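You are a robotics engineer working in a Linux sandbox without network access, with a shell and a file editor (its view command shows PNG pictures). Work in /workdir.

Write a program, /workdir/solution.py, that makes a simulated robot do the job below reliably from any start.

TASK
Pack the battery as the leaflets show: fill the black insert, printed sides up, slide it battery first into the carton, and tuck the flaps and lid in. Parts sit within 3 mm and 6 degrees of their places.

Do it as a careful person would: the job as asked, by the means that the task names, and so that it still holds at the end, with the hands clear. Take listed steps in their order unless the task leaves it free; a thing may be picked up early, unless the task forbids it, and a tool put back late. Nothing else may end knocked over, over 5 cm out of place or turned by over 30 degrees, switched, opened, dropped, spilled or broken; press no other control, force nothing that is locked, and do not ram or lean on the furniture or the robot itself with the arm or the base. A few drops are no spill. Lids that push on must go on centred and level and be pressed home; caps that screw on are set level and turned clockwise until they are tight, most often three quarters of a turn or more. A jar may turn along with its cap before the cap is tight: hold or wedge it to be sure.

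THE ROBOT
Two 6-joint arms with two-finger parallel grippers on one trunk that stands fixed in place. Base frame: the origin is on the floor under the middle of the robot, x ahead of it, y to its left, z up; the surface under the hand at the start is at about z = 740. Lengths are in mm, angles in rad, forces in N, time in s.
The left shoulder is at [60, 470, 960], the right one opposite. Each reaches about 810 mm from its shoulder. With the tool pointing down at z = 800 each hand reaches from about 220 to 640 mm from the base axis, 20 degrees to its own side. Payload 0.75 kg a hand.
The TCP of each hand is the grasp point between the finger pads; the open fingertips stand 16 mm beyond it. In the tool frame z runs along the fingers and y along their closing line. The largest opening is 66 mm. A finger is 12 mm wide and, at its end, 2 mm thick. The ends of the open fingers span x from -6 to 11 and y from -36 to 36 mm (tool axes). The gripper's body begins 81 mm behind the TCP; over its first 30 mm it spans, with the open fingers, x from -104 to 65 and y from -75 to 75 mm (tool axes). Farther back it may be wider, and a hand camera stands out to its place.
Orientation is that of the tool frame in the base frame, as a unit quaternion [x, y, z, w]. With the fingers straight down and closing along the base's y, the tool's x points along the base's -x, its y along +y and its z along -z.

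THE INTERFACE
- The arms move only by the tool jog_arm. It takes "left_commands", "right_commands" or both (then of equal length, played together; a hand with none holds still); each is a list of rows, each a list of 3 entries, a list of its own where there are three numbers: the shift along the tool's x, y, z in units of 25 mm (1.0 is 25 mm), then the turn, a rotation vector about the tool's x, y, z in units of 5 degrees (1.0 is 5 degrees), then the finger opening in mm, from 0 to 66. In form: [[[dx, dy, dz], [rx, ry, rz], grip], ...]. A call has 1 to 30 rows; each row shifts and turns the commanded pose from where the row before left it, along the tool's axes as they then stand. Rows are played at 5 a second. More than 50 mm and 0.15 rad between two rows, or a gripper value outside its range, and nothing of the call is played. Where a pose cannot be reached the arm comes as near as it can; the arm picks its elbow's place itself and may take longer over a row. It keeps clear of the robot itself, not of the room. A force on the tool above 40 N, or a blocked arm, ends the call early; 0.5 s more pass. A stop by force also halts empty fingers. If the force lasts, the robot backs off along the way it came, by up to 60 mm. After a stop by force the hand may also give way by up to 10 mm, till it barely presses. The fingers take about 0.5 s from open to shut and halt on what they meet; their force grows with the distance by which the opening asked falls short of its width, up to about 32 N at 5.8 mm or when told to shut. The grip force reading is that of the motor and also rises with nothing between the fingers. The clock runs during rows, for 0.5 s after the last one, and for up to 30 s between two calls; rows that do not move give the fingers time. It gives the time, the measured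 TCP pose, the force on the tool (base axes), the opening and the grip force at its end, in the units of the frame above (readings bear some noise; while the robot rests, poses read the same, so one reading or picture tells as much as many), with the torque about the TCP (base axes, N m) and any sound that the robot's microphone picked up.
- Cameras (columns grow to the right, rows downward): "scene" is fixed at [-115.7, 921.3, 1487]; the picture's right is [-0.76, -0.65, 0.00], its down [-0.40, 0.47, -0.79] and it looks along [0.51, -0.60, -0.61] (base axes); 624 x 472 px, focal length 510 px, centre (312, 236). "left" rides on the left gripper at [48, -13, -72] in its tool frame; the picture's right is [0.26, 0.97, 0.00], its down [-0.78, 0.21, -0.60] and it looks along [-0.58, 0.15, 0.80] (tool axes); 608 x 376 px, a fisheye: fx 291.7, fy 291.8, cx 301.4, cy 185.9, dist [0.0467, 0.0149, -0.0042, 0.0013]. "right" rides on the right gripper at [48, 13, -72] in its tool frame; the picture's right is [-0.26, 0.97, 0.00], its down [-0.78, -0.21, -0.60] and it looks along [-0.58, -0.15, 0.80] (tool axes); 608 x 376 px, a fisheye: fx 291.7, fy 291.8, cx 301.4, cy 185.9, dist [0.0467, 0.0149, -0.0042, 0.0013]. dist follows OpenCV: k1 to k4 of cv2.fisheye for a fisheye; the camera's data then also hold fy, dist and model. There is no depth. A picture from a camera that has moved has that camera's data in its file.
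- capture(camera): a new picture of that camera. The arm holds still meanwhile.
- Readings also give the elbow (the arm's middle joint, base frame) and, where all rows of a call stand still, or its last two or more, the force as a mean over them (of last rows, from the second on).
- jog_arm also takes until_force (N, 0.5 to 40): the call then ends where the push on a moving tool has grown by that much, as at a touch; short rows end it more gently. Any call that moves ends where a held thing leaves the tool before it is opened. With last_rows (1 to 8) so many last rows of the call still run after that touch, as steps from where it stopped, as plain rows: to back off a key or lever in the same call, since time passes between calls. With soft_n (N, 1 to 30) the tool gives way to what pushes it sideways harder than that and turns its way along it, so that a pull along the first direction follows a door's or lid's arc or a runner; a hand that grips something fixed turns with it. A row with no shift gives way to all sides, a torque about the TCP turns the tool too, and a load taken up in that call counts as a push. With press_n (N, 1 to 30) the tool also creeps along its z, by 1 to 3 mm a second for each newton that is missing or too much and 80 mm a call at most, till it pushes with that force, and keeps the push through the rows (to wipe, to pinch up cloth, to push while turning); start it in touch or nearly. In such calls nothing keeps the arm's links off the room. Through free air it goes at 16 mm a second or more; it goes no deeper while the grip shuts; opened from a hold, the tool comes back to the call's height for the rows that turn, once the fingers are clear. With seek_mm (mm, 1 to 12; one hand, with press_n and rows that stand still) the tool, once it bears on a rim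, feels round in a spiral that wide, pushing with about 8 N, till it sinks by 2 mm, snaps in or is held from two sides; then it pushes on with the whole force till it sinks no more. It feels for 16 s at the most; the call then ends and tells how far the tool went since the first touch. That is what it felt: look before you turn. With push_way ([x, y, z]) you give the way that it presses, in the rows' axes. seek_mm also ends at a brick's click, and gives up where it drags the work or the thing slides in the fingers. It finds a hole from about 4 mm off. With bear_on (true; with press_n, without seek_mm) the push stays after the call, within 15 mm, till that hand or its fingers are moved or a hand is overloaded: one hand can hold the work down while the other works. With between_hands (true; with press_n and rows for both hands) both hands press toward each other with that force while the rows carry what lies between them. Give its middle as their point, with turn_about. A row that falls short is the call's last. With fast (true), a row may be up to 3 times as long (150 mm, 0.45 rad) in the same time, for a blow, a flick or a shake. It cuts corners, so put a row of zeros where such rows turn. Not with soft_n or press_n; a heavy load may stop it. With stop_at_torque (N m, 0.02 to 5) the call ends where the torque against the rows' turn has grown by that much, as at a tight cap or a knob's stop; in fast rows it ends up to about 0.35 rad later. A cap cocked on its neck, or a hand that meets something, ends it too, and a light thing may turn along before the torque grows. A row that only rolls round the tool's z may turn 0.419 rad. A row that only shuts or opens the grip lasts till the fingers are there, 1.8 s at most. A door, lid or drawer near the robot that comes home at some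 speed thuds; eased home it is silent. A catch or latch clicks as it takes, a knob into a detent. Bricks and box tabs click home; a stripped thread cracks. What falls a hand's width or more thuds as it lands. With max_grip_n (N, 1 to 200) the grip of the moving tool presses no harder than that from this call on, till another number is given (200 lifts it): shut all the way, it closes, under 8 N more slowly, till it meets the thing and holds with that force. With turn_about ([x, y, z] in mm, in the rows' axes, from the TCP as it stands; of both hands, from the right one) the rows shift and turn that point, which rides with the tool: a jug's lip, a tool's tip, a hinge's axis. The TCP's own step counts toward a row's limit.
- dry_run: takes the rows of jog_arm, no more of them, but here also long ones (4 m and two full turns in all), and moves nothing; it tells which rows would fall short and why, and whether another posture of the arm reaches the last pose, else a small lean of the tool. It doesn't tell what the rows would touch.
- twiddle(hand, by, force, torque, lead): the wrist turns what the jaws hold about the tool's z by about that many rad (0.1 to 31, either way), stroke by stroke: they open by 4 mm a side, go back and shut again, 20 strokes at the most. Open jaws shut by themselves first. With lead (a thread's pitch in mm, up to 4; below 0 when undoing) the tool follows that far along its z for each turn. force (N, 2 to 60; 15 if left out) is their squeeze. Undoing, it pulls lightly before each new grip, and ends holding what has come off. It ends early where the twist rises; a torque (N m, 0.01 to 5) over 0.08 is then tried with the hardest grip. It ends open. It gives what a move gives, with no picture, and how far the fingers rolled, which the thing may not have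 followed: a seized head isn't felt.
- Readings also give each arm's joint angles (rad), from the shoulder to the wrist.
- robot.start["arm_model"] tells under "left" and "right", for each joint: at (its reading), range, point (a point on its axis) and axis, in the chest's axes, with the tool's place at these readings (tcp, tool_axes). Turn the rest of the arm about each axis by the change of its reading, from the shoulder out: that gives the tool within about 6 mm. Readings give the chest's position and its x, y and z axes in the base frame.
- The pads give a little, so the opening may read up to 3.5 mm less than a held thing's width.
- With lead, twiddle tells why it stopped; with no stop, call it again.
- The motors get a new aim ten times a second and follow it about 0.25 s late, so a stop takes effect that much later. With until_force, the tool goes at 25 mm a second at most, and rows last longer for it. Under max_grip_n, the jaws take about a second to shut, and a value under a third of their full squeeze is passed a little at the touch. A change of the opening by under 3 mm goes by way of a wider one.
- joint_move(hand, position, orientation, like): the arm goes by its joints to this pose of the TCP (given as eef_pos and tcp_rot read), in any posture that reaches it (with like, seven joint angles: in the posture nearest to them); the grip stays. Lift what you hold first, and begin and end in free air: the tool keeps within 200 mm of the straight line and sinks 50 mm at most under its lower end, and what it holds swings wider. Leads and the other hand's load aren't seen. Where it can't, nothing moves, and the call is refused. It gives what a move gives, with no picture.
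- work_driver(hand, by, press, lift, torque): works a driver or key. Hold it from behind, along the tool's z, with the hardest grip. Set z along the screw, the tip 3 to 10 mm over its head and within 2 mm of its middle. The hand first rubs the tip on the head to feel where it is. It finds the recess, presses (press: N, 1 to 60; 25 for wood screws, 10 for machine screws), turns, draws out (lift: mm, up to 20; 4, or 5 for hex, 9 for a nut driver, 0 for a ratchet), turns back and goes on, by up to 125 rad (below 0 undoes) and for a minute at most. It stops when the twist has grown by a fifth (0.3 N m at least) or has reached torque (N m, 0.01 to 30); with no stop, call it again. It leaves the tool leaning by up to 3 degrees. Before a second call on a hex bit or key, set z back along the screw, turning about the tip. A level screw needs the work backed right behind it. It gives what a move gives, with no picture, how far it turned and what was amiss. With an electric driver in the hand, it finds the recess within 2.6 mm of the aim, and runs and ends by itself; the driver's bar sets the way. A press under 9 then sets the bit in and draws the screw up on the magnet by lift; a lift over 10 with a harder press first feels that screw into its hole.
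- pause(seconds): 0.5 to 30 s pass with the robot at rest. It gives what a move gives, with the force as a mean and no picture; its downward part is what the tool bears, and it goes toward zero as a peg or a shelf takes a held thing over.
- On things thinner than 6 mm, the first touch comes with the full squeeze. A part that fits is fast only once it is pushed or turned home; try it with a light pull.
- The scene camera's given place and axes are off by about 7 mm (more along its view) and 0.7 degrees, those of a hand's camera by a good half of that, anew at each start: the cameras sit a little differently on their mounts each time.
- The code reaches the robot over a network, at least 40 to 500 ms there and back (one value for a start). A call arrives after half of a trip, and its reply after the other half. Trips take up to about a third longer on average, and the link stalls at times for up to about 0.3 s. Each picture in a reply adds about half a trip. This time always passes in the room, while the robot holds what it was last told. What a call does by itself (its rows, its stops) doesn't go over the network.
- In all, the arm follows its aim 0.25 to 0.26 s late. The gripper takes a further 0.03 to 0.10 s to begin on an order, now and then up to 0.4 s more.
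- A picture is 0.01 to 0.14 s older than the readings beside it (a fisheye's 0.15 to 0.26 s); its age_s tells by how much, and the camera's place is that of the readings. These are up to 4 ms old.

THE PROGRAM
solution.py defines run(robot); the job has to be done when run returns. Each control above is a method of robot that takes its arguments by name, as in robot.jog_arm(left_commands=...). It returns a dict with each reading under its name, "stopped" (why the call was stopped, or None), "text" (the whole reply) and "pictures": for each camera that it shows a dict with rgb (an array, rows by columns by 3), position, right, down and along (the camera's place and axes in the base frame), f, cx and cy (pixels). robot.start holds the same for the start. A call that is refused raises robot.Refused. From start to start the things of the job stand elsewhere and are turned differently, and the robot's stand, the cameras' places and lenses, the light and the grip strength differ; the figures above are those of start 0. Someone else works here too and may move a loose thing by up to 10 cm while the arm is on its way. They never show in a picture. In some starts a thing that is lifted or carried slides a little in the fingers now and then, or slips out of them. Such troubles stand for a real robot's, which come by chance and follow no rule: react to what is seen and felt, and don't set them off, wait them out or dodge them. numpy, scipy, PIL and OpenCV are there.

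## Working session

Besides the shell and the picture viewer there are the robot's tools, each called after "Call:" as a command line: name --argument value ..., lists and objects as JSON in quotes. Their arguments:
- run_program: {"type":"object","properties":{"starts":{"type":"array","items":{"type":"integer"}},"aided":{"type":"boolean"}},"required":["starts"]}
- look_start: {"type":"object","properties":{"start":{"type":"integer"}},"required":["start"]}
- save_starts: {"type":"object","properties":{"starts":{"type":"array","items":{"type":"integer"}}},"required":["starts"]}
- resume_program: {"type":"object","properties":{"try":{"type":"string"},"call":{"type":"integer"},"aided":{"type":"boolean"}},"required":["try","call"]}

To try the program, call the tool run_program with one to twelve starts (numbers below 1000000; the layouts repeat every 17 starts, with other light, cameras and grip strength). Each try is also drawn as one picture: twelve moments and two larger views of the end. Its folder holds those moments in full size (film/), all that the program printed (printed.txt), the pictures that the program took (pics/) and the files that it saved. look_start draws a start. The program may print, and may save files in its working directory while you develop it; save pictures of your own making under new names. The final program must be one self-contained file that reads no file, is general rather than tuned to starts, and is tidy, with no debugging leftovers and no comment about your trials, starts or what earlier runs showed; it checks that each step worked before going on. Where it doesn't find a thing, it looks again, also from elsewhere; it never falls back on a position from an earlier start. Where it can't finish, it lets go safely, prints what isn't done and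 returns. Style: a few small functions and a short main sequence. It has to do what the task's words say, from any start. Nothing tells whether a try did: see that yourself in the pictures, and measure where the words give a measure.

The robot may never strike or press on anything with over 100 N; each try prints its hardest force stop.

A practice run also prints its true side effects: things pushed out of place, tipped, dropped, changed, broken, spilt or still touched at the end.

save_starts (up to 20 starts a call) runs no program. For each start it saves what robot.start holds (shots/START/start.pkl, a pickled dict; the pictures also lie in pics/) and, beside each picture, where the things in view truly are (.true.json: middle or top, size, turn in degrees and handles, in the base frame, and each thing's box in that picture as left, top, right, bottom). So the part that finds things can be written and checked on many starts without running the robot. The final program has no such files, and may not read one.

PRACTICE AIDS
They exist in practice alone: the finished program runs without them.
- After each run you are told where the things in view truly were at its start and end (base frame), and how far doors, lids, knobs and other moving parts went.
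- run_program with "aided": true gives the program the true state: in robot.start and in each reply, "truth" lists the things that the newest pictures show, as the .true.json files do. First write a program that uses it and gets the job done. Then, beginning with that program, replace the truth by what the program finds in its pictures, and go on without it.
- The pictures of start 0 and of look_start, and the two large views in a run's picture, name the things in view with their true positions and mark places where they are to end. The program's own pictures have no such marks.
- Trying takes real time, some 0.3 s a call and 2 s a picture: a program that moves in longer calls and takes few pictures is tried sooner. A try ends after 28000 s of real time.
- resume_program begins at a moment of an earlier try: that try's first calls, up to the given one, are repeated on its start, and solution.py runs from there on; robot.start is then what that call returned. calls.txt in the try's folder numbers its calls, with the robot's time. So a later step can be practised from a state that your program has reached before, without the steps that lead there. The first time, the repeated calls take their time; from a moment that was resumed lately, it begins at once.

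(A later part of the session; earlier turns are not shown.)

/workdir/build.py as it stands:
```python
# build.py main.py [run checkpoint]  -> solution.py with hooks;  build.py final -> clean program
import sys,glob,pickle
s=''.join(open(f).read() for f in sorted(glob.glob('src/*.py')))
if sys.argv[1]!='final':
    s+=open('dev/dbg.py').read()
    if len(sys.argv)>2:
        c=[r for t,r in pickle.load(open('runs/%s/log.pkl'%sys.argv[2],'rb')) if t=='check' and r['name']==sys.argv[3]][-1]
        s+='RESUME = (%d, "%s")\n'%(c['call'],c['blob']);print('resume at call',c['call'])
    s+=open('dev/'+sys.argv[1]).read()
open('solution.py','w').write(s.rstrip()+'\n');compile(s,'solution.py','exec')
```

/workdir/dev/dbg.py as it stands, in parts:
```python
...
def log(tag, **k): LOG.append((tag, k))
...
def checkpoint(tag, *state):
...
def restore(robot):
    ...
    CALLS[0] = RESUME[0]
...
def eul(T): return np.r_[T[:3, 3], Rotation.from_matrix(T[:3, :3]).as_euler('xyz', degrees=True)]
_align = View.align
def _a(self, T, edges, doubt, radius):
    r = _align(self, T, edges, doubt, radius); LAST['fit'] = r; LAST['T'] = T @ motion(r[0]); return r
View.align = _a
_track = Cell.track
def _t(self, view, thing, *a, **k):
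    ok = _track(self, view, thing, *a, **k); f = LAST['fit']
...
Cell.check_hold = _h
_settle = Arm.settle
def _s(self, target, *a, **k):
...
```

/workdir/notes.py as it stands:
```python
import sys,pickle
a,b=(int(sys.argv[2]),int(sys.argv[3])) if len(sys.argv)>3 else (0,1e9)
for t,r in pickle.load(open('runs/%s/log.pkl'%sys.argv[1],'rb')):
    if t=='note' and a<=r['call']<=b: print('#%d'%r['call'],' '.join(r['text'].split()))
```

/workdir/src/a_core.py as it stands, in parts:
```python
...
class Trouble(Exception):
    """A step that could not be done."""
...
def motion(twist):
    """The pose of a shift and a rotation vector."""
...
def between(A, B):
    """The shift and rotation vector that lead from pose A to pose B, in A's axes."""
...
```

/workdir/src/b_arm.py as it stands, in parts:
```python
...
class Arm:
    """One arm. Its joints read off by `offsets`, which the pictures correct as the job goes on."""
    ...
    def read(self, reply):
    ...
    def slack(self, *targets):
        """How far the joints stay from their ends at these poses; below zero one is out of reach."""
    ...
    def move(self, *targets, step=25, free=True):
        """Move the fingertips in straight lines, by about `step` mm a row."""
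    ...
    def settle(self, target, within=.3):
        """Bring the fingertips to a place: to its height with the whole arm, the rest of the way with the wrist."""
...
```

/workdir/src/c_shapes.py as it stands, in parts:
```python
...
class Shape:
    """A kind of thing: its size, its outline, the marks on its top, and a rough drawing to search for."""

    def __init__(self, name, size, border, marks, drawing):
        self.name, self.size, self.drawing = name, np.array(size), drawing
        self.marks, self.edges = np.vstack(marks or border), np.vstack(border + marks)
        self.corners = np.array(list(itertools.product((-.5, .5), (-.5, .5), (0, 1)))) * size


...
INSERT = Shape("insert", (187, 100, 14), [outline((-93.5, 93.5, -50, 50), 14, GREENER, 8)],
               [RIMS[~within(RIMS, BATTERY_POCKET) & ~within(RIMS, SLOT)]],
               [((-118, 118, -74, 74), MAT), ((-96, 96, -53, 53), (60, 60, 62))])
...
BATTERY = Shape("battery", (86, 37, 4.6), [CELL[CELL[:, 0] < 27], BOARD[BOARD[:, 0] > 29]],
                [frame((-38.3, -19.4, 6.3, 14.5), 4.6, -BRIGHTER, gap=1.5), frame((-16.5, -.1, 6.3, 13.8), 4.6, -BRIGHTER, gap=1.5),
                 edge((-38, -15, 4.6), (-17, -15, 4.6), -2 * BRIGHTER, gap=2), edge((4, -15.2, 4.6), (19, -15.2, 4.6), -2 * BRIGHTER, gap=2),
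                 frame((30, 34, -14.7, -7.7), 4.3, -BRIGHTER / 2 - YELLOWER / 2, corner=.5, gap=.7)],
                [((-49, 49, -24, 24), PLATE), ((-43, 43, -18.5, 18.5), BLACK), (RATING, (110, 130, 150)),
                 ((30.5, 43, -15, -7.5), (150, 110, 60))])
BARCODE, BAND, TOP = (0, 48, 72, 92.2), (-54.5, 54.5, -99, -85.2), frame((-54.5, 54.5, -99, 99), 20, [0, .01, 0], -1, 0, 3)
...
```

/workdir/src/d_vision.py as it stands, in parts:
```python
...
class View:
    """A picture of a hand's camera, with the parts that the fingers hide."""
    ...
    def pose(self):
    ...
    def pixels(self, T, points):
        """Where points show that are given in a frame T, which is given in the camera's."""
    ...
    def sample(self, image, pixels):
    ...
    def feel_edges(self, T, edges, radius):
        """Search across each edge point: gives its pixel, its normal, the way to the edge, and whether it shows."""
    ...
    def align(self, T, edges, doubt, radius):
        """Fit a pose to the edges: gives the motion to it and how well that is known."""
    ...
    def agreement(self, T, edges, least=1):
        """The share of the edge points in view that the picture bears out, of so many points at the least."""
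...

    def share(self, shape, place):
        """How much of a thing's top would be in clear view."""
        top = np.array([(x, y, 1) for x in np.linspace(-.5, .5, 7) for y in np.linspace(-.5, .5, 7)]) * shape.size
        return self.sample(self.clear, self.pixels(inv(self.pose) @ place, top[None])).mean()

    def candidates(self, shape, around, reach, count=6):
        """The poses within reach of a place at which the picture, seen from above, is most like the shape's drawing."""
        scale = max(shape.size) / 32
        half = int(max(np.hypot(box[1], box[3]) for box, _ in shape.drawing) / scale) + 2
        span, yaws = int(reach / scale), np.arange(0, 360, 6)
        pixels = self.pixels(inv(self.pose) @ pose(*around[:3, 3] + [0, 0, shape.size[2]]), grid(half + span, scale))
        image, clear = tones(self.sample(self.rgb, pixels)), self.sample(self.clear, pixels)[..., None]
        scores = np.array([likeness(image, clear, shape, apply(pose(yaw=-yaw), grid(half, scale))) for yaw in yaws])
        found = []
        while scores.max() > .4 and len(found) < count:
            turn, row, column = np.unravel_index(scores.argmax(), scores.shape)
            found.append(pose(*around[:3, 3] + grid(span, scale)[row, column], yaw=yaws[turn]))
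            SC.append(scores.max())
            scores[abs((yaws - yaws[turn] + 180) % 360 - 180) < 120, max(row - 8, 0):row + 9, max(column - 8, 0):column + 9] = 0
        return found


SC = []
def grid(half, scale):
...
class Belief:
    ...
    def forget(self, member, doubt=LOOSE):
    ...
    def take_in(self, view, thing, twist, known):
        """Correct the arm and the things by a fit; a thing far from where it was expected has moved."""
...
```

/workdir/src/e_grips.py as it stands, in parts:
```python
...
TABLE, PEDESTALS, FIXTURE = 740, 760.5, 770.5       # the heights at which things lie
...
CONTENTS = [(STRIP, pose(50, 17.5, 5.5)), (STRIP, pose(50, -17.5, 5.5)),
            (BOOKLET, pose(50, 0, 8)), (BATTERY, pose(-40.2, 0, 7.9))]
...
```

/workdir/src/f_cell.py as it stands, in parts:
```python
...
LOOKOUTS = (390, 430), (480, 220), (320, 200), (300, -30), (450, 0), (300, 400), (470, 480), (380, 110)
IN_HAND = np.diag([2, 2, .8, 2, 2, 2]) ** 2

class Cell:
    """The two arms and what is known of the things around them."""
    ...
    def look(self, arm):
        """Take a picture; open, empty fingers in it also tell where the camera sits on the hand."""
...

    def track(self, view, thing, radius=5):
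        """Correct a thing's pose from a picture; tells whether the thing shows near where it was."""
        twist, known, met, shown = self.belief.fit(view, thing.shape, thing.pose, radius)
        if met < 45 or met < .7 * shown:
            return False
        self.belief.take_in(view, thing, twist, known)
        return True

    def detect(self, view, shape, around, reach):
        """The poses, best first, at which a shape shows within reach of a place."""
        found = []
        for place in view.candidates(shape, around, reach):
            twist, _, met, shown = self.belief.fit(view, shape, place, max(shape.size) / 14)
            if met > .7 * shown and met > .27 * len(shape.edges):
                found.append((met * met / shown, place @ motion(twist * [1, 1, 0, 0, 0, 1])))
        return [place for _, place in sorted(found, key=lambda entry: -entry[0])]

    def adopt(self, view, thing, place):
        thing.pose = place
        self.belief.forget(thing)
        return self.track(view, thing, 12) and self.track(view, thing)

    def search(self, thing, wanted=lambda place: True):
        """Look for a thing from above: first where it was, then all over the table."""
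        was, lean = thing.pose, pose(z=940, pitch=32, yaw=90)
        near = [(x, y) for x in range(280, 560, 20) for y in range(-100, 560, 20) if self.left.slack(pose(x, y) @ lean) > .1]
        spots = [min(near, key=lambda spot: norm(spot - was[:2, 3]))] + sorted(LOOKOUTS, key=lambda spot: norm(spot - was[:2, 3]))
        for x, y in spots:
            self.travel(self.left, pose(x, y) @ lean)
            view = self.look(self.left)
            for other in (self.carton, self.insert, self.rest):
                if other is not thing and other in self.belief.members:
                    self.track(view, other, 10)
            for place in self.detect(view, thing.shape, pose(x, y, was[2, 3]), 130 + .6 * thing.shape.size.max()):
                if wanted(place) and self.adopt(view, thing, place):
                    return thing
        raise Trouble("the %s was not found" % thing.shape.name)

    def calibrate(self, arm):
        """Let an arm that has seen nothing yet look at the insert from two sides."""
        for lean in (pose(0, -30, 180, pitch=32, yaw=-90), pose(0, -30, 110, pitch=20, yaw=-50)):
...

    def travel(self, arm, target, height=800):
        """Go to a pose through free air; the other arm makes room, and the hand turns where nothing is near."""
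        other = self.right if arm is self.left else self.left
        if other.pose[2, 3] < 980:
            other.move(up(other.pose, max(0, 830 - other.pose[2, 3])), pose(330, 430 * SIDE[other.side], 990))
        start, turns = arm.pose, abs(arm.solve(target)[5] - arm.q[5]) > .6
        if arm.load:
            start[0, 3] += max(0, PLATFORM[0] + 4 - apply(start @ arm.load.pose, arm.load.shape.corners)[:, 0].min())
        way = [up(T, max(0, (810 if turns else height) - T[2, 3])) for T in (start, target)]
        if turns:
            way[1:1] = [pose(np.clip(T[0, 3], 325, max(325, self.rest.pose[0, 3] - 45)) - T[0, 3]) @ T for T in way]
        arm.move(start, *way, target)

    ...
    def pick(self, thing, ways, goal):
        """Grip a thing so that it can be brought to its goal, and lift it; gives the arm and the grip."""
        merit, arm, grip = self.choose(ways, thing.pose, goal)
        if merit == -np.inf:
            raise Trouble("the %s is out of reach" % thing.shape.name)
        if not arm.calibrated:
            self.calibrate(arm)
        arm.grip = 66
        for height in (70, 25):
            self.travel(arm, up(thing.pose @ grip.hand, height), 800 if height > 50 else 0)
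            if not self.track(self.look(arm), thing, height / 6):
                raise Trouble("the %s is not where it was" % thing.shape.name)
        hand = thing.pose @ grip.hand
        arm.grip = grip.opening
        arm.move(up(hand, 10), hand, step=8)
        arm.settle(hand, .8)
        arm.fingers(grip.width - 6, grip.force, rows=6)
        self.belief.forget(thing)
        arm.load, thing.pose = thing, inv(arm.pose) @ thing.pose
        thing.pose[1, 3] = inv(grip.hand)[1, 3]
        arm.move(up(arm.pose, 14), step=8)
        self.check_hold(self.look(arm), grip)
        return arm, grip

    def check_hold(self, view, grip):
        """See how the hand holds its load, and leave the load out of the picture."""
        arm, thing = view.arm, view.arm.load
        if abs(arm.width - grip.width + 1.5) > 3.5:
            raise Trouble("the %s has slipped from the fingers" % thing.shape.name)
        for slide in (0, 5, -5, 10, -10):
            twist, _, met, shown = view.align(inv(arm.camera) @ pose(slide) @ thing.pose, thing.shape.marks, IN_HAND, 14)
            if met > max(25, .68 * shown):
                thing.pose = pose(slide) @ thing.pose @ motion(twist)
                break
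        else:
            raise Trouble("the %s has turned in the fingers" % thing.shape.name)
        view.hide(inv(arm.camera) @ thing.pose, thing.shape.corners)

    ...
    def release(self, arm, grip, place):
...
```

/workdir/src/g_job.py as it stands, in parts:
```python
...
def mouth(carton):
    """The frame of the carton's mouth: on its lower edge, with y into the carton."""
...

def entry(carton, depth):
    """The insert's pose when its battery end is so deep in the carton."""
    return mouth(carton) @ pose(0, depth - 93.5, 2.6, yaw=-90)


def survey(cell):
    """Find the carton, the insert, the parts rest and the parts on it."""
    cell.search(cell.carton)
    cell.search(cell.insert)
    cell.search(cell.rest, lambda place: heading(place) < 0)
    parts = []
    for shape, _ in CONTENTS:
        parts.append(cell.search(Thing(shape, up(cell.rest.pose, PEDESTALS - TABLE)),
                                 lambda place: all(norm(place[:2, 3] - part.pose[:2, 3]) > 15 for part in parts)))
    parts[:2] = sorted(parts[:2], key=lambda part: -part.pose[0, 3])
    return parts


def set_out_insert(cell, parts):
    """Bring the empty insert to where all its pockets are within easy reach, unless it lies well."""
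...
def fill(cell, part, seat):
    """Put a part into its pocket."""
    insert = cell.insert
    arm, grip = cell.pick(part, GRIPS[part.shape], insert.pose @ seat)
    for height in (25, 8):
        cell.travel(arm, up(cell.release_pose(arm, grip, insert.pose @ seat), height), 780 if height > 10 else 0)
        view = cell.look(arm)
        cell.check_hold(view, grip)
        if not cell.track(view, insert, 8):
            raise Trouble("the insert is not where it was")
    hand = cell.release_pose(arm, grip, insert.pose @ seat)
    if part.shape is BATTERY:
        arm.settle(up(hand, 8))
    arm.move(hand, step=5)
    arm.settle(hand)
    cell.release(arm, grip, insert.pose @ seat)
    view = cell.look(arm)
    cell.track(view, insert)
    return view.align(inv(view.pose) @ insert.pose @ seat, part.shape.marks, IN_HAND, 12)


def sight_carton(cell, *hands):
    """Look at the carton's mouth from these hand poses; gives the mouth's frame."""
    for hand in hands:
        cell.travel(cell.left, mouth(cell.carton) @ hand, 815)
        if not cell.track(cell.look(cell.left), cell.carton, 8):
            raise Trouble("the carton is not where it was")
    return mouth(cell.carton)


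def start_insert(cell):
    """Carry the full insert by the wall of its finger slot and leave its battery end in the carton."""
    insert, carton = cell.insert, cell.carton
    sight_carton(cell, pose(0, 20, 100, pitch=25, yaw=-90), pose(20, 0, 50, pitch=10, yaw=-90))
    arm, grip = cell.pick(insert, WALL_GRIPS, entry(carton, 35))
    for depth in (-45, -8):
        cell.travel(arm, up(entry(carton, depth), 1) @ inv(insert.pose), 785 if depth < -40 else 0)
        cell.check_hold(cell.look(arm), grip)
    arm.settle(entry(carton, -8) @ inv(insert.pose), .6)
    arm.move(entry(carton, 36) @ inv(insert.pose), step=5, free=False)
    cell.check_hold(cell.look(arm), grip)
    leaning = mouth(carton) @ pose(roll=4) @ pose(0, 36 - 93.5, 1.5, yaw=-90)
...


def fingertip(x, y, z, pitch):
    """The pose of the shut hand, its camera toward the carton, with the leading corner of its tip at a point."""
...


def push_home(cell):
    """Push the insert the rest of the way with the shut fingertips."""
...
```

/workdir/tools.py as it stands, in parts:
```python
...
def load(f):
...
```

```bash
cd /workdir; python3 - <<'E'
p='src/d_vision.py';s=open(p).read()
s=s.replace("            SC.append(scores.max())\n","").replace("SC = []\n","")
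a=s.index("    def share(");b=s.index("    def candidates(")
s=s[:a]+'''    def share(self, T, shape, margin=0):
        """How much of a thing's top, and of a margin around it, is in clear view."""
        top = (grid(3, 1 / 6) + [0, 0, 1]) * (shape.size + [2 * margin, 2 * margin, 0])
        return self.sample(self.clear, self.pixels(T, top)).mean()

'''+s[b:]
open(p,'w').write(s)
p='src/f_cell.py';s=open(p).read()
a=s.index("    def track(");b=s.index("    def travel(")
s=s[:a]+'''    def track(self, view, thing, radius=5):
        """Correct a thing's pose from a picture; tells whether the thing shows near where it was."""
        twist, known = self.belief.fit(view, thing.shape, thing.pose, radius)
        if view.agreement(inv(view.pose) @ thing.pose @ motion(twist), thing.shape.edges, 65) < .7:
            return False
        self.belief.take_in(view, thing, twist, known)
        return True

    def detect(self, view, shape, level):
        """Where a shape may lie in a picture, best first: how well it fits, how much of it shows, and its pose."""
        found = []
        for place in view.candidates(shape, pose(*view.pose[:2, 3], level), 170 + shape.size.max() / 2):
            twist, _ = self.belief.fit(view, shape, place, shape.size.max() / 14)
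            T = inv(view.pose) @ place @ motion(twist)
            found.append(((view.agreement(T, shape.edges, 45) + view.agreement(T, shape.marks, 20)) / 2,
                          view.share(T, shape), place @ motion(twist * [1, 1, 0, 0, 0, 1])))
        return sorted(found, key=lambda entry: -entry[0])

    def adopt(self, view, thing, place):
        thing.pose = place
        self.belief.forget(thing)
        return self.track(view, thing, 12) and self.track(view, thing)

    def search(self, thing, wanted=lambda place: True):
        """Look for a thing from above: where it was, wherever something like it shows, and all over the table."""
        arm, shape, was = self.left, thing.shape, thing.pose
        hints = [was] + [pose(x, y, was[2, 3], yaw=90) for x, y in sorted(LOOKOUTS, key=lambda spot: norm(spot - was[:2, 3]))]
        spots = [spot for spot in VANTAGES if arm.slack(spot) > .1]
        for turn in range(14):
            view = self.look(arm)
            for other in (self.carton, self.insert, self.rest):
                if other is not thing and other in self.belief.members:
                    self.track(view, other, 10)
            for fit, share, place in self.detect(view, shape, was[2, 3]):
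                if wanted(place) and fit > .83 and share > .8 and self.adopt(view, thing, place):
                    return thing
                if wanted(place) and fit > .75 and turn % 3 != 2:
                    hints.insert(0, place)
                    break
            hint = hints.pop(0) if hints else was
            best = max(spots, key=lambda spot: view.share(inv(spot @ arm.camera) @ hint, shape, 20) - norm((spot - hint)[:3, 3]) / 500)
            spots = [spot for spot in spots if norm((spot - best)[:3, 3]) > 30]
            self.travel(arm, best)
        raise Trouble("the %s was not found" % shape.name)

    def calibrate(self, arm):
        """Let an arm that has seen nothing yet look at the insert from two sides."""
        for lean in (pose(0, -30, 180, pitch=32, yaw=-90), pose(0, -30, 110, pitch=20, yaw=-50)):
            self.travel(arm, pose(*self.insert.pose[:3, 3]) @ lean)
            view = self.look(arm)
            for fit, _, place in self.detect(view, INSERT, TABLE)[:1]:
                if arm.calibrated and self.track(view, self.insert, 10) or fit > .75 and self.adopt(view, self.insert, place):
                    arm.calibrated = True

'''+s[b:]
s=s.replace('''IN_HAND =''','''VANTAGES = [pose(x, y, 940, pitch=32, yaw=90) for x in range(260, 560, 20) for y in range(-100, 560, 20)]
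IN_HAND =''')
a=s.index("        for slide in (0, 5");b=s.index("        else:\n            raise Trouble(\"the %s has turned")
s=s[:a]+'''        edges = thing.shape.marks if thing.shape is BATTERY else thing.shape.edges
        for slide in (0, 5, -5, 10, -10):
            held = pose(slide) @ thing.pose
            held = held @ motion(view.align(inv(arm.camera) @ held, edges, IN_HAND, 14)[0])
            if view.agreement(inv(arm.camera) @ held, edges, 36) > .7:
                thing.pose = held
                break
'''+s[b:]
open(p,'w').write(s)
p='dev/dbg.py';s=open(p).read()
a=s.index("_align = View.align");b=s.index("_settle = Arm.settle")
s=s[:a]+'''_align = View.align
def _a(self, T, edges, doubt, radius):
    r = _align(self, T, edges, doubt, radius); LAST['T'] = T @ motion(r[0])
    *_, way, shows = self.feel_edges(LAST['T'], edges, 2); LAST['fit'] = (*r, (shows & (abs(way) < 1.3)).sum(), shows.sum()); return r
View.align = _a
'''+s[s.index("_track = Cell.track"):]
open(p,'w').write(s)
E
cat > dev/y1.py <<'E'
@guarded
def run(robot):
    cell = Cell(robot)
    parts = survey(cell); checkpoint('survey', cell, parts)
    set_out_insert(cell, parts); checkpoint('staged', cell, parts)
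    for i, (part, (_, seat)) in enumerate(zip(parts, CONTENTS)):
        TAG[0] = part.shape.name[:4]
        r = fill(cell, part, seat); print(part.shape.name, r[0], LAST['fit'][2:]); checkpoint('part%d' % i, cell, parts)
    TAG[0] = 'start'; start_insert(cell); checkpoint('started', cell, parts)
    TAG[0] = 'push'; push_home(cell); checkpoint('home', cell, parts)
E
python3 build.py y1.py
```

```text
(no output)
```

Call:
run_program --starts '[0,5]' --aided true

```text
start 0: the program crashed; ended at 266 s after 153 calls; force stops 0; side effects: rp insert is still touched; picture: runs/020_start0/film.png
truly, at the start (base frame, mm): pocket insert middle [276.0, 124.0, 747.0], turned 93.0 degrees; replacement battery middle [417.0, 294.0, 762.0], turned -81.0 degrees; warranty booklet middle [446.0, 107.0, 761.0], turned -81.0 degrees; adhesive strip pack middle [403.0, 191.0, 761.0], turned -81.0 degrees; adhesive strip pack middle [462.0, 200.0, 761.0], turned -81.0 degrees; open battery carton middle [370.0, 490.0, 780.0], turned 180.0 degrees; dust flap middle [425.0, 382.0, 781.0], turned to 105.0 degrees (shut 0.0, open 150.0); tuck tongue middle [369.0, 366.0, 768.0], turned to 80.0 degrees (shut -20.0, open 90.0); carton lid middle [369.0, 381.0, 769.0], turned to 100.0 degrees (shut 0.0, open 175.0); parts rest middle [431.0, 205.0, 750.0], turned -81.0 degrees; leaflet middle [670.0, 57.0, 873.0], turned -90.0 degrees; white cell nest middle [525.0, -288.0, 746.0], turned -90.0 degrees
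truly, at the end (base frame, mm): pocket insert middle [371.0, 304.0, 776.0], turned -90.0 degrees; replacement battery middle [371.0, 341.0, 788.0], turned -90.0 degrees; warranty booklet middle [371.0, 254.0, 765.0], turned -90.0 degrees; open battery carton middle [370.0, 491.0, 789.0], turned -180.0 degrees; parts rest middle [431.0, 205.0, 750.0], turned -81.0 degrees; yellow cell nest middle [525.0, -458.0, 746.0], turned -90.0 degrees; blue cell nest middle [525.0, -373.0, 746.0], turned -90.0 degrees; leaflet middle [723.0, 527.0, 873.0], turned -95.0 degrees; white cell nest middle [525.0, -288.0, 746.0], turned -90.0 degrees; leaflet middle [670.0, 57.0, 873.0], turned -90.0 degrees; long sample battery middle [675.0, -453.0, 762.0], turned 0.0 degrees; short sample battery middle [675.0, -375.0, 762.0], turned 0.0 degrees; cell rest middle [675.0, -375.0, 750.0], turned -90.0 degrees; slim sample battery middle [675.0, -297.0, 762.0], turned 0.0 degrees
truly, parts that move: dust flap turns from 0 (shut) to 150 (open) degrees: 105 at the start, 105 to 105 on the way, 105 at the end; tuck tongue turns from -20 (shut) to 90 (open) degrees: 80 at the start, 80 to 84.4 on the way, 84.4 at the end; carton lid turns from 0 (shut) to 175 (open) degrees: 100 at the start, 100 to 111.9 on the way, 111.9 at the end; dust flap turns from 0 (shut) to 150 (open) degrees: 105 at the start, 105 to 105 on the way, 105 at the end; dust flap turns from 0 (shut) to 150 (open) degrees: 105 at the start, 105 to 105 on the way, 105 at the end
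checkpoint survey 13
checkpoint staged 31
strip pack [-0.8   0.23 -0.08 -0.46 -0.31 -0.07] (np.int64(80), np.int64(80))
checkpoint part0 57
strip pack [-0.49 -0.52 -0.14 -0.49 -0.36  0.17] (np.int64(80), np.int64(80))
checkpoint part1 82
booklet [ 0.2  -0.03 -0.02 -0.03 -0.06  0.23] (np.int64(34), np.int64(40))
checkpoint part2 105
battery [ 0.09  0.13  0.31 -0.52 -0.61 -0.16] (np.int64(78), np.int64(95))
checkpoint part3 130
Traceback (most recent call last):
  File "solution.py", line 863, in run
    try: f(Spy(robot))
         ~^^^^^^^^^^^^
  File "solution.py", line 919, in run
    TAG[0] = 'start'; start_insert(cell); checkpoint('started', cell, parts)
                      ~~~~~~~~~~~~^^^^^^
  File "solution.py", line 783, in start_insert
    cell.check_hold(cell.look(arm), grip)
    ~~~~~~~~~~~~~~~^^^^^^^^^^^^^^^^^^^^^^
  File "solution.py", line 898, in _h
    try: return _hold(self, view, grip, *a, **k)
                ~~~~~^^^^^^^^^^^^^^^^^^^^^^^^^^^
  File "solution.py", line 683, in check_hold
    raise Trouble("the %s has turned in the fingers" % thing.shape.name)
<run_path>.Trouble: the insert has turned in the fingers

start 5: the program crashed; ended at 212 s after 128 calls; force stops 0; side effects: none; picture: runs/020_start5/film.png
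truly, at the start (base frame, mm): pocket insert middle [331.0, 127.0, 747.0], turned -102.0 degrees; replacement battery middle [490.0, 247.0, 762.0], turned -91.0 degrees; warranty booklet middle [486.0, 57.0, 761.0], turned -91.0 degrees; adhesive strip pack middle [458.0, 148.0, 761.0], turned -91.0 degrees; adhesive strip pack middle [518.0, 146.0, 761.0], turned -91.0 degrees; open battery carton middle [420.0, 440.0, 780.0], turned 180.0 degrees; dust flap middle [364.0, 332.0, 781.0], turned to 105.0 degrees (shut 0.0, open 150.0); dust flap middle [476.0, 332.0, 781.0], turned to 105.0 degrees (shut 0.0, open 150.0); carton lid middle [420.0, 331.0, 769.0], turned to 100.0 degrees (shut 0.0, open 175.0); tuck tongue middle [420.0, 316.0, 768.0], turned to 80.0 degrees (shut -20.0, open 90.0); parts rest middle [488.0, 157.0, 750.0], turned -91.0 degrees; leaflet middle [728.0, 488.0, 873.0], turned -88.0 degrees
truly, at the end (base frame, mm): pocket insert middle [330.0, 127.0, 747.0], turned -103.0 degrees; replacement battery middle [339.0, 166.0, 749.0], turned -103.0 degrees; warranty booklet middle [319.0, 79.0, 749.0], turned -102.0 degrees; open battery carton middle [420.0, 440.0, 780.0], turned 180.0 degrees; dust flap middle [364.0, 332.0, 781.0], turned to 105.0 degrees (shut 0.0, open 150.0); carton lid middle [420.0, 331.0, 769.0], turned to 100.0 degrees (shut 0.0, open 175.0); tuck tongue middle [420.0, 316.0, 768.0], turned to 80.0 degrees (shut -20.0, open 90.0); dust flap middle [476.0, 332.0, 781.0], turned to 105.0 degrees (shut 0.0, open 150.0); parts rest middle [488.0, 157.0, 750.0], turned -91.0 degrees; leaflet middle [728.0, 488.0, 873.0], turned -88.0 degrees; blue cell nest middle [575.0, -423.0, 746.0], turned -90.0 degrees;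 yellow cell nest middle [575.0, -508.0, 746.0], turned -90.0 degrees; white cell nest middle [575.0, -338.0, 746.0], turned -90.0 degrees
truly, parts that move: dust flap turns from 0 (shut) to 150 (open) degrees: 105 at the start, 105 to 105 on the way, 105 at the end; dust flap turns from 0 (shut) to 150 (open) degrees: 105 at the start, 105 to 105 on the way, 105 at the end; carton lid turns from 0 (shut) to 175 (open) degrees: 100 at the start, 100 to 100 on the way, 100 at the end; tuck tongue turns from -20 (shut) to 90 (open) degrees: 80 at the start, 80 to 80 on the way, 80 at the end
checkpoint survey 15
checkpoint staged 15
strip pack [-0.5   1.   -0.45  0.49 -0.16 -0.17] (np.int64(80), np.int64(80))
checkpoint part0 41
strip pack [-0.23 -0.39  0.03 -0.51 -0.29  0.35] (np.int64(80), np.int64(80))
checkpoint part1 71
booklet [0. 0. 0. 0. 0. 0.] (np.int64(0), np.int64(0))
checkpoint part2 96
battery [-0.07  0.64  0.68 -0.65 -1.22 -0.28] (np.int64(80), np.int64(95))
checkpoint part3 126
Traceback (most recent call last):
  File "solution.py", line 863, in run
    try: f(Spy(robot))
         ~^^^^^^^^^^^^
  File "solution.py", line 919, in run
    TAG[0] = 'start'; start_insert(cell); checkpoint('started', cell, parts)
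                      ~~~~~~~~~~~~^^^^^^
  File "solution.py", line 776, in start_insert
    sight_carton(cell, pose(0, 20, 100, pitch=25, yaw=-90), pose(20, 0, 50, pitch=10, yaw=-90))
    ~~~~~~~~~~~~^^^^^^^^^^^^^^^^^^^^^^^^^^^^^^^^^^^^^^^^^^^^^^^^^^^^^^^^^^^^^^^^^^^^^^^^^^^^^^^
  File "solution.py", line 769, in sight_carton
    raise Trouble("the carton is not where it was")
<run_path>.Trouble: the carton is not where it was
```

```bash
cd /workdir; python3 notes.py 020_start0 130 160; python3 notes.py 020_start5 120 130; python3 show.py 020_start0 start 2 1
```

```text
#130 track l insert True 212/212 [ 0.79 0.26 -0.28 0.07 -0.02 0.1 ]
#132 track l carton True 165/165 [0.88 0.81 0.37 0.06 0.05 0.59]
#134 track l carton True 149/149 [ 0.27 -0.53 0.24 -0.02 0.04 0.16]
#137 track l insert True 145/145 [-1.06 -2.43 -1.72 -0.18 0.23 -0.37]
#139 track l insert True 115/125 [ 0.31 0.94 0.58 -0.05 -0.02 0.09]
#141 settle 1 [0.66 0.56 0.26] [ 0.09 0.06 -0.17]
#142 fingers (3.5999999999999996, 200) w 8.9 [-0.14 -0.2 0.03] F 16.6
#144 hold insert w 8.9 66/75 [-1.76 -1.45 -0.65 -0.79 0.03 -0.06] vs grip [-1.41 -1.46 -1.11 -0.67 0.14 0.04]
#146 hold insert w 8.9 55/75 [ 0. 0.06 -0.04 0.13 -0.25 0.28] vs grip [-1.41 -1.39 -1.16 -0.54 -0.11 0.32]
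#148 hold insert w 8.9 54/74 [ 0. 0.02 -0.02 0.07 -0.21 0.2 ] vs grip [-1.41 -1.37 -1.18 -0.47 -0.32 0.52]
#151 settle 3 [ 0.47 -0.18 0.81] [-0.21 0.55 0.87]
#153 hold insert w 9.4 7/92 [ 0.47 0.86 -0.2 0.83 -0.81 -0.26] vs grip [-1.41 -1.37 -1.18 -0.47 -0.32 0.52]
#122 settle 8 [-0.19 -0.24 0.38] [ 0.03 -0.08 -0.08]
#123 fingers (41,) w 41.3 [0.7 1.12 0.26] F 0.0
#125 fingers (66,) w 66.2 [-0.3 -0.17 -0.06] F 0.0
#126 track l insert True 230/233 [-0.29 0.01 0.18 -0.11 0.07 0.5 ]
#128 track l carton False 100/167 [ 0.52 -4.15 0.94 0.02 0.08 0.99]
46 pictures
```

View /workdir/runs/020_start0/film.png

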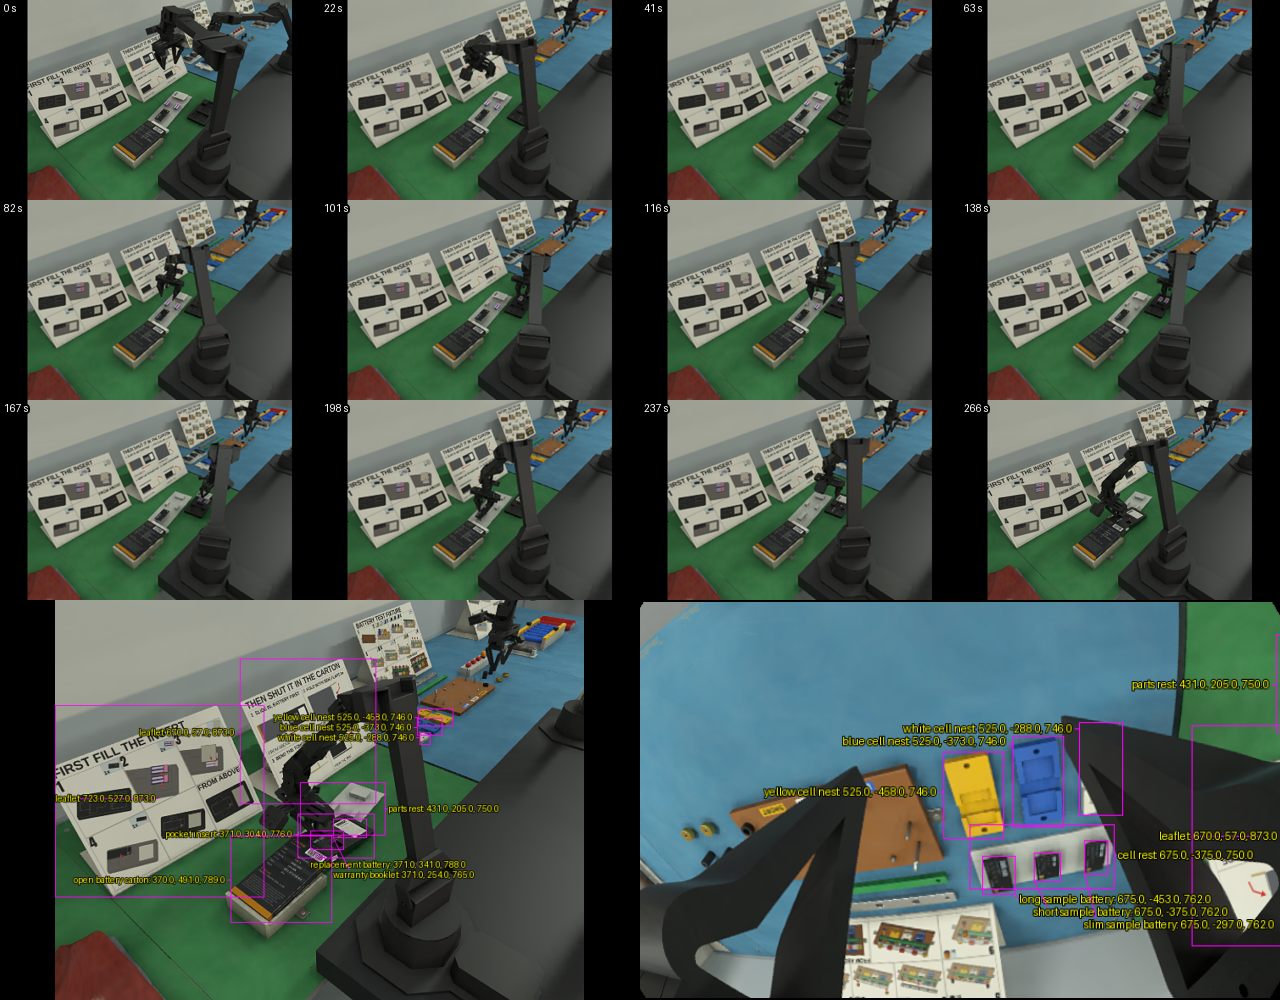

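View /workdir/v/a.png

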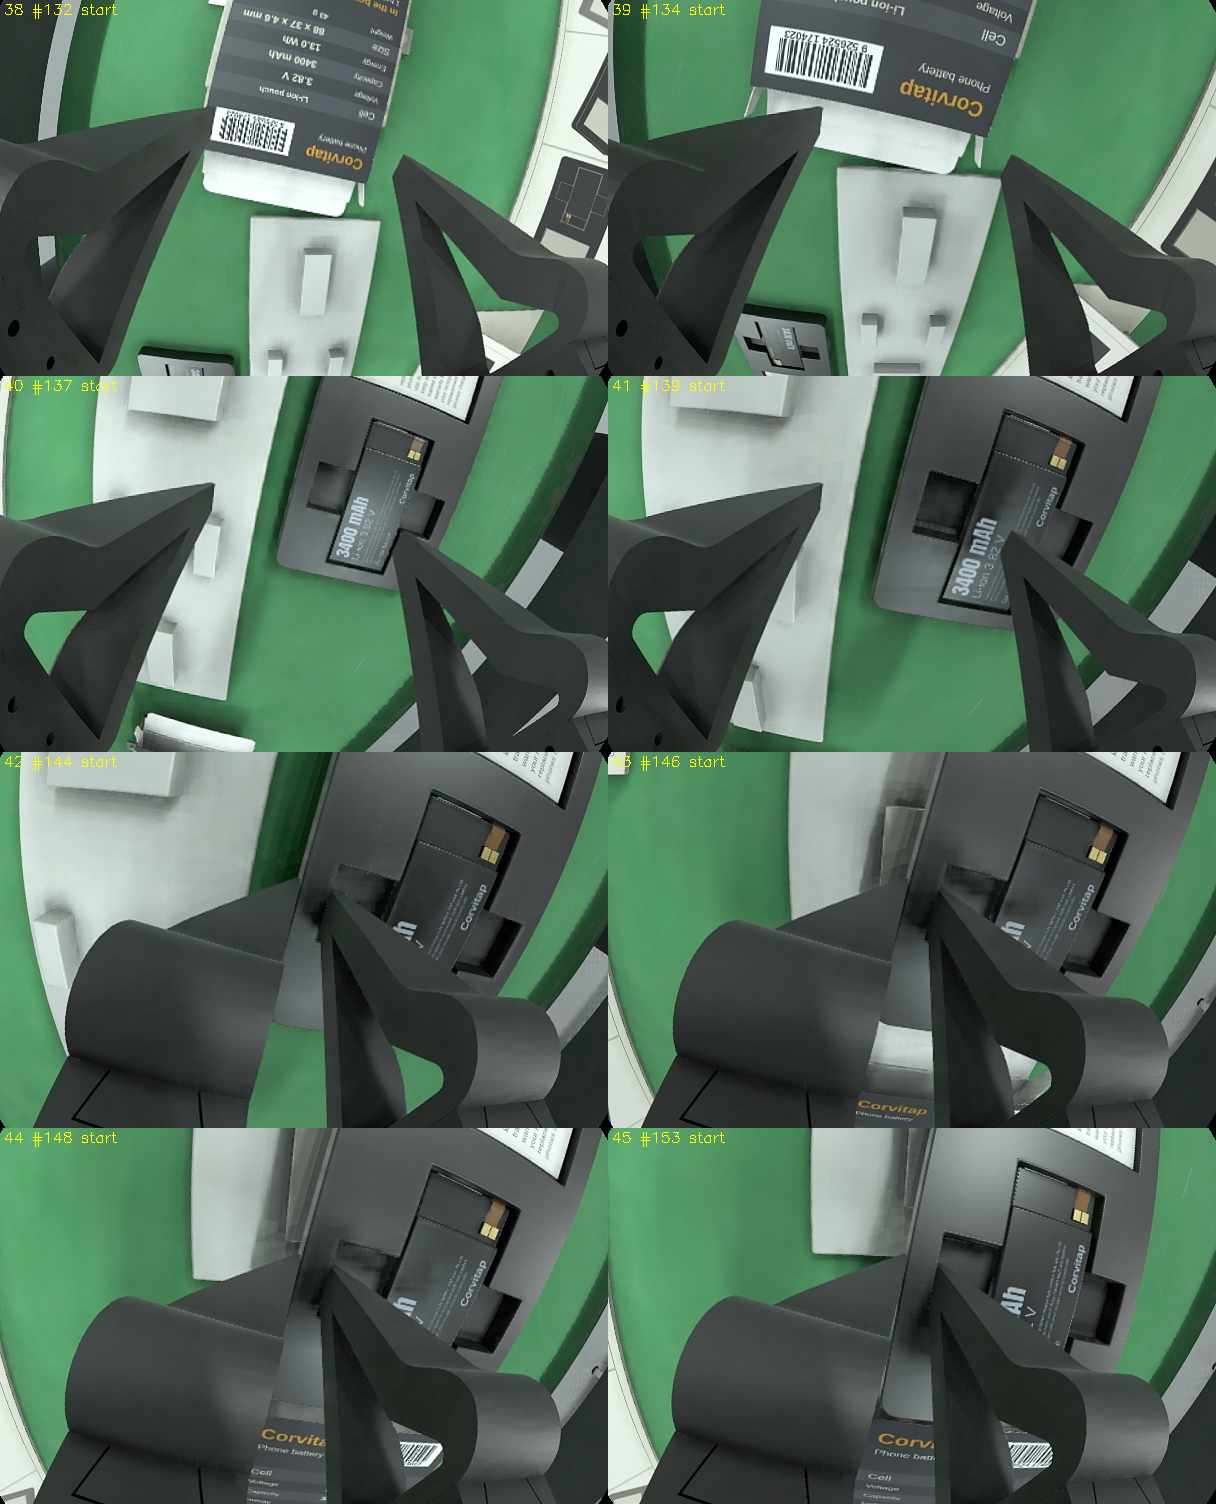

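```bash
cd /workdir; python3 - <<'E'
import pickle,numpy as np
np.set_printoptions(precision=1,suppress=True,linewidth=200)
L=pickle.load(open('runs/020_start0/log.pkl','rb'))
for t,r in L:
    if t=='pic' and r['call']>=139:
        print(r['call'],r['hand'][:3,3],[(u['name'][:8],u['centre'],u.get('tilt'),u.get('foot_top_z'),u.get('yaw')) for u in r['truth'] if u['name'] in('pocket insert','open battery carton')])
    if t=='call' and r['call']>=143: print(r['call'],[l for l in r['text'].split('\n') if 'left_wrist' in l])
E
```

```text
139 [366.4 137.1 772.5] [('pocket i', [325.0, 89.0, 747.0], 0, [740.0, 754.0], -82.0), ('open bat', [370.0, 490.0, 780.0], 0, [770.0, 790.0], 180.0)]
143 ['left_wrist_force: [-0.1, -0.3, -2.3]', 'left_wrist_torque: [0.02, -0.12, 0.08]']
144 [368.4 136.8 759.6] [('pocket i', [324.0, 89.0, 760.0], 0, [753.0, 767.0], -82.0), ('open bat', [370.0, 490.0, 780.0], 0, [770.0, 790.0], 180.0)]
145 ['left_wrist_force: [-1.0, 0.6, -2.2]', 'left_wrist_torque: [0.06, -0.1, 0.01]']
146 [418.3 292.5 781.8] [('pocket i', [370.0, 252.0, 781.0], 1, [774.0, 789.0], -90.0), ('open bat', [370.0, 490.0, 780.0], 0, [770.0, 790.0], 180.0)]
147 ['left_wrist_force: [-0.9, 1.2, -0.8]', 'left_wrist_torque: [0.06, 0.06, -0.07]']
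148 [417.6 329.5 783.1] [('pocket i', [369.0, 289.0, 783.0], 1, [775.0, 791.0], -91.0), ('open bat', [370.0, 490.0, 780.0], 0, [770.0, 790.0], 180.0)]
149 ['left_wrist_force: [-1.1, 0.8, -0.9]', 'left_wrist_torque: [0.1, 0.04, -0.09]']
150 ['left_wrist_force: [1.3, 0.6, -1.6]', 'left_wrist_torque: [0.11, -0.02, -0.04]']
151 ['left_wrist_force: [6.4, -0.7, -2.3]', 'left_wrist_torque: [0.06, -0.03, -0.13]']
152 ['left_wrist_force: [5.5, -16.5, 0.7]', 'left_wrist_torque: [0.12, 0.1, 0.24]']
153 [419.1 343.9 788.8] [('pocket i', [371.0, 304.0, 776.0], 14, [744.0, 807.0], -90.0), ('open bat', [370.0, 491.0, 789.0], 5, [770.0, 808.0], -180.0)]
```

```bash
cd /workdir; python3 - <<'E'
p='src/c_shapes.py';s=open(p).read()
s=s.replace('''    """A kind of thing: its size, its outline, the marks on its top, and a rough drawing to search for."""

    def __init__(self, name, size, border, marks, drawing):''','''    """A kind of thing: its size, its outline, the marks on its top, and a rough drawing to search for."""

    def __init__(self, name, size, border, marks, drawing, dark=False):''')
s=s.replace('''        self.corners = np.array(list(it''','''        self.on_black = self.marks if dark else self.edges
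        self.corners = np.array(list(it''')
s=s.replace("(150, 110, 60))])","(150, 110, 60))], dark=True)")
open(p,'w').write(s)
p='src/f_cell.py';s=open(p).read()
s=s.replace("        edges = thing.shape.marks if thing.shape is BATTERY else thing.shape.edges\n","        edges = thing.shape.on_black\n")
s=s.replace('''    def search(self''','''    def sight(self, view, thing, radius=8):
        """Correct the pose of a thing that must be in view, near where it was."""
        if not self.track(view, thing, radius) and not any(
                fit > .8 and norm(between(thing.pose, place)) < 25 and self.adopt(view, thing, place)
                for fit, _, place in self.detect(view, thing.shape, thing.pose[2, 3])):
            raise Trouble("the %s is not where it was" % thing.shape.name)

    def search(self''')
s=s.replace('''            if not self.track(self.look(arm), thing, height / 6):
                raise Trouble("the %s is not where it was" % thing.shape.name)
''','''            self.sight(self.look(arm), thing, height / 6)
''')
open(p,'w').write(s)
p='src/g_job.py';s=open(p).read()
s=s.replace('''        if not cell.track(view, insert, 8):
            raise Trouble("the insert is not where it was")
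''','''        cell.sight(view, insert)
''').replace('''        if not cell.track(cell.look(cell.left), cell.carton, 8):
            raise Trouble("the carton is not where it was")
''','''        cell.sight(cell.look(cell.left), cell.carton, 12)
''').replace("part.shape.marks","part.shape.on_black")
a=s.index("def entry");b=s.index("def survey")
s=s[:a]+'''def entry(carton, depth, lift=0, droop=-2):
    """The insert's pose when its battery end is so deep in the carton, and its other end droops."""
    return mouth(carton) @ pose(0, min(depth, 0), lift, roll=droop) @ pose(0, max(depth, 0) - 93.5, 0, yaw=-90)


'''+s[b:]
a=s.index("    for depth in (-45, -8):");b=s.index("def fingertip")
s=s[:a]+'''    for depth, lift in ((-45, 5), (-9, 4)):
        cell.travel(arm, entry(carton, depth, lift) @ inv(insert.pose), 785 if depth < -40 else 0)
        cell.check_hold(cell.look(arm), grip)
    arm.move(entry(carton, -7) @ inv(insert.pose), step=4)
    arm.settle(entry(carton, -7) @ inv(insert.pose), .8)
    cell.look(arm)
    arm.move(entry(carton, 10, .5) @ inv(insert.pose), step=4, free=False)
    cell.look(arm)
    arm.move(entry(carton, 40, 1.5, 0) @ inv(insert.pose), step=5, free=False)
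    cell.look(arm)
    leaning = entry(carton, 40, 1, 4)
    arm.move(leaning @ inv(insert.pose), step=5, free=False)
    cell.look(arm)
    cell.release(arm, grip, leaning)


'''+s[b:]
open(p,'w').write(s)
E
cat > dev/y4.py <<'E'
@guarded
def run(robot):
    cell, parts = restore(robot)
    for arm in (cell.left, cell.right): arm.robot = robot
    TAG[0] = 'start'; start_insert(cell); cell.look(cell.left); checkpoint('started', cell, parts)
E
cat > tr.py <<'E'
# truth per picture: tr.py run from
import pickle,sys,numpy as np
np.set_printoptions(precision=1,suppress=True,linewidth=200)
L=pickle.load(open('runs/%s/log.pkl'%sys.argv[1],'rb'));F=''
for t,r in L:
    if t=='call': F=[l[18:] for l in r['text'].split('\n') if 'left_wrist_f' in l][0]
    if t=='pic' and r['call']>=int(sys.argv[2]):
        T=r['truth'];f=lambda n:' '.join('%.0f'%t['now'] for t in sorted([t for t in T if t['name']==n],key=lambda t:t['pivot'][0]))
        print(r['call'],r['hand'][:3,3] if 'hand' in r else '',F,*['%s %s t%s z%s y%.0f'%(u['name'][:3],np.array(u['centre']).astype(int),u.get('tilt'),np.array(u['foot_top_z']).astype(int),u.get('yaw')) for u in T if u['name'] in('pocket insert','open battery carton')],'f',f('dust flap'),'l',f('carton lid'),'t',f('tuck tongue'))
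E
python3 build.py y4.py 020_start0 part3
```

```text
resume at call 130
```

Call:
resume_program --try "runs/020_start0" --call 130 --aided true

```text
start 0: the program ran to its end; ended at 277 s after 31 calls; force stops 0; side effects: none; picture: runs/021_start0/film.png
truly, at the start (base frame, mm): pocket insert middle [276.0, 124.0, 747.0], turned 93.0 degrees; replacement battery middle [417.0, 294.0, 762.0], turned -81.0 degrees; warranty booklet middle [446.0, 107.0, 761.0], turned -81.0 degrees; adhesive strip pack middle [403.0, 191.0, 761.0], turned -81.0 degrees; adhesive strip pack middle [462.0, 200.0, 761.0], turned -81.0 degrees; open battery carton middle [370.0, 490.0, 780.0], turned 180.0 degrees; dust flap middle [425.0, 382.0, 781.0], turned to 105.0 degrees (shut 0.0, open 150.0); tuck tongue middle [369.0, 366.0, 768.0], turned to 80.0 degrees (shut -20.0, open 90.0); carton lid middle [369.0, 381.0, 769.0], turned to 100.0 degrees (shut 0.0, open 175.0); parts rest middle [431.0, 205.0, 750.0], turned -81.0 degrees; leaflet middle [670.0, 57.0, 873.0], turned -90.0 degrees; white cell nest middle [525.0, -288.0, 746.0], turned -90.0 degrees
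truly, at the end (base frame, mm): pocket insert middle [369.0, 336.0, 773.0], turned -92.0 degrees; replacement battery middle [369.0, 375.0, 780.0], turned -92.0 degrees; warranty booklet middle [366.0, 285.0, 771.0], turned -92.0 degrees; open battery carton middle [370.0, 490.0, 780.0], turned 180.0 degrees; dust flap middle [427.0, 383.0, 781.0], turned to 114.1 degrees (shut 0.0, open 150.0); carton lid middle [370.0, 381.0, 769.0], turned to 100.1 degrees (shut 0.0, open 175.0); tuck tongue middle [370.0, 366.0, 768.0], turned to 80.0 degrees (shut -20.0, open 90.0); dust flap middle [314.0, 382.0, 781.0], turned to 105.0 degrees (shut 0.0, open 150.0); parts rest middle [431.0, 205.0, 750.0], turned -81.0 degrees; yellow cell nest middle [525.0, -458.0, 746.0], turned -90.0 degrees; blue cell nest middle [525.0, -373.0, 746.0], turned -90.0 degrees; leaflet middle [723.0, 527.0, 873.0], turned -95.0 degrees; white cell nest middle [525.0, -288.0, 746.0], turned -90.0 degrees; leaflet middle [670.0, 57.0, 873.0], turned -90.0 degrees; long sample battery middle [675.0, -453.0, 762.0], turned 0.0 degrees; short sample battery middle [675.0, -375.0, 762.0], turned 0.0 degrees
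truly, parts that move: dust flap turns from 0 (shut) to 150 (open) degrees: 105 at the start, 105 to 105 on the way, 105 at the end; tuck tongue turns from -20 (shut) to 90 (open) degrees: 80 at the start, 80 to 80 on the way, 80 at the end; carton lid turns from 0 (shut) to 175 (open) degrees: 100 at the start, 100 to 100.1 on the way, 100.1 at the end; dust flap turns from 0 (shut) to 150 (open) degrees: 105 at the start, 105 to 105 on the way, 105 at the end; dust flap turns from 0 (shut) to 150 (open) degrees: 105 at the start, 105 to 105 on the way, 105 at the end; dust flap turns from 0 (shut) to 150 (open) degrees: 105 at the start, 105 to 105 on the way, 105 at the end; dust flap turns from 0 (shut) to 150 (open) degrees: 105 at the start, 105 to 105 on the way, 105 at the end; dust flap turns from 0 (shut) to 150 (open) degrees: 111.9 at the start, 111.9 to 111.9 on the way, 111.9 at the end
checkpoint started 161
```

```bash
cd /workdir; python3 tr.py 021_start0 144; python3 notes.py 021_start0 144 170; python3 show.py 021_start0 -5,-3,-2,-1 2 1
```

```text
145 [366.9 136.9 761.6] [-1.1, 0.3, -2.1] poc [323  89 761] t0 z[754 768] y-82 ope [370 490 780] t0 z[770 790] y180 f 105 105 l 100 t 80
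147 [418.8 291.7 786. ] [-2.7, 1.4, -2.9] poc [369 251 786] t2 z[776 795] y-91 ope [370 490 780] t0 z[770 790] y180 f 105 105 l 100 t 80
149 [420.2 327.  785.5] [4.6, -1.2, -2.6] poc [370 287 785] t2 z[775 795] y-91 ope [370 490 780] t0 z[770 790] y180 f 105 l 100 t 80
151 [419.4 328.5 782.7] [-0.2, 0.5, -0.2] poc [369 288 782] t2 z[773 792] y-92 ope [370 490 780] t0 z[770 790] y180 f 105 l 100 t 80
153 [418.9 345.9 783.3] [-2.0, -0.3, -0.6] poc [367 306 783] t1 z[773 792] y-92 ope [370 490 780] t0 z[770 790] y180 f 105 l 100 t 80
155 [419.1 374.9 782.5] [1.3, 0.1, -0.8] poc [370 335 781] t1 z[772 790] y-92 ope [371 490 781] t1 z[770 792] y-180 f 105 105 l 100 t 80
157 [418.5 375.6 780.1] [1.4, -0.7, -4.2] poc [369 336 775] t5 z[760 791] y-92 ope [370 490 781] t1 z[770 793] y180 f 105 112 l 100 t 80
161 [420.  375.3 805.5] [1.5, -0.6, -1.2] poc [369 336 773] t5 z[758 789] y-92 ope [370 490 780] t0 z[770 791] y180 f 105 114 l 100 t 80
#145 hold insert w 8.9 62/75 [-1.57 -1.32 -0.29 -0.71 -0.83 1.45] vs grip [-1.79 -1.29 -1.93 0.04 -0.69 0.75]
#147 hold insert w 8.9 55/75 [ 0. 0.01 -0.02 0.17 -0.13 0.1 ] vs grip [-1.79 -1.29 -1.95 0.21 -0.82 0.85]
#149 hold insert w 8.9 54/74 [ 0. 0.03 -0.02 0.02 -0.05 0.08] vs grip [-1.79 -1.26 -1.97 0.23 -0.87 0.93]
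#150 settle 0 [ 0.61 -0.28 0.18] [-0.26 0.05 -0.03]
#158 fingers (13.6,) w 13.2 [ 1.26 -0.41 0.03] F 0.1
#160 fingers (66,) w 65.9 [ 0.83 -0.17 0.44] F 0.0
12 pictures
```

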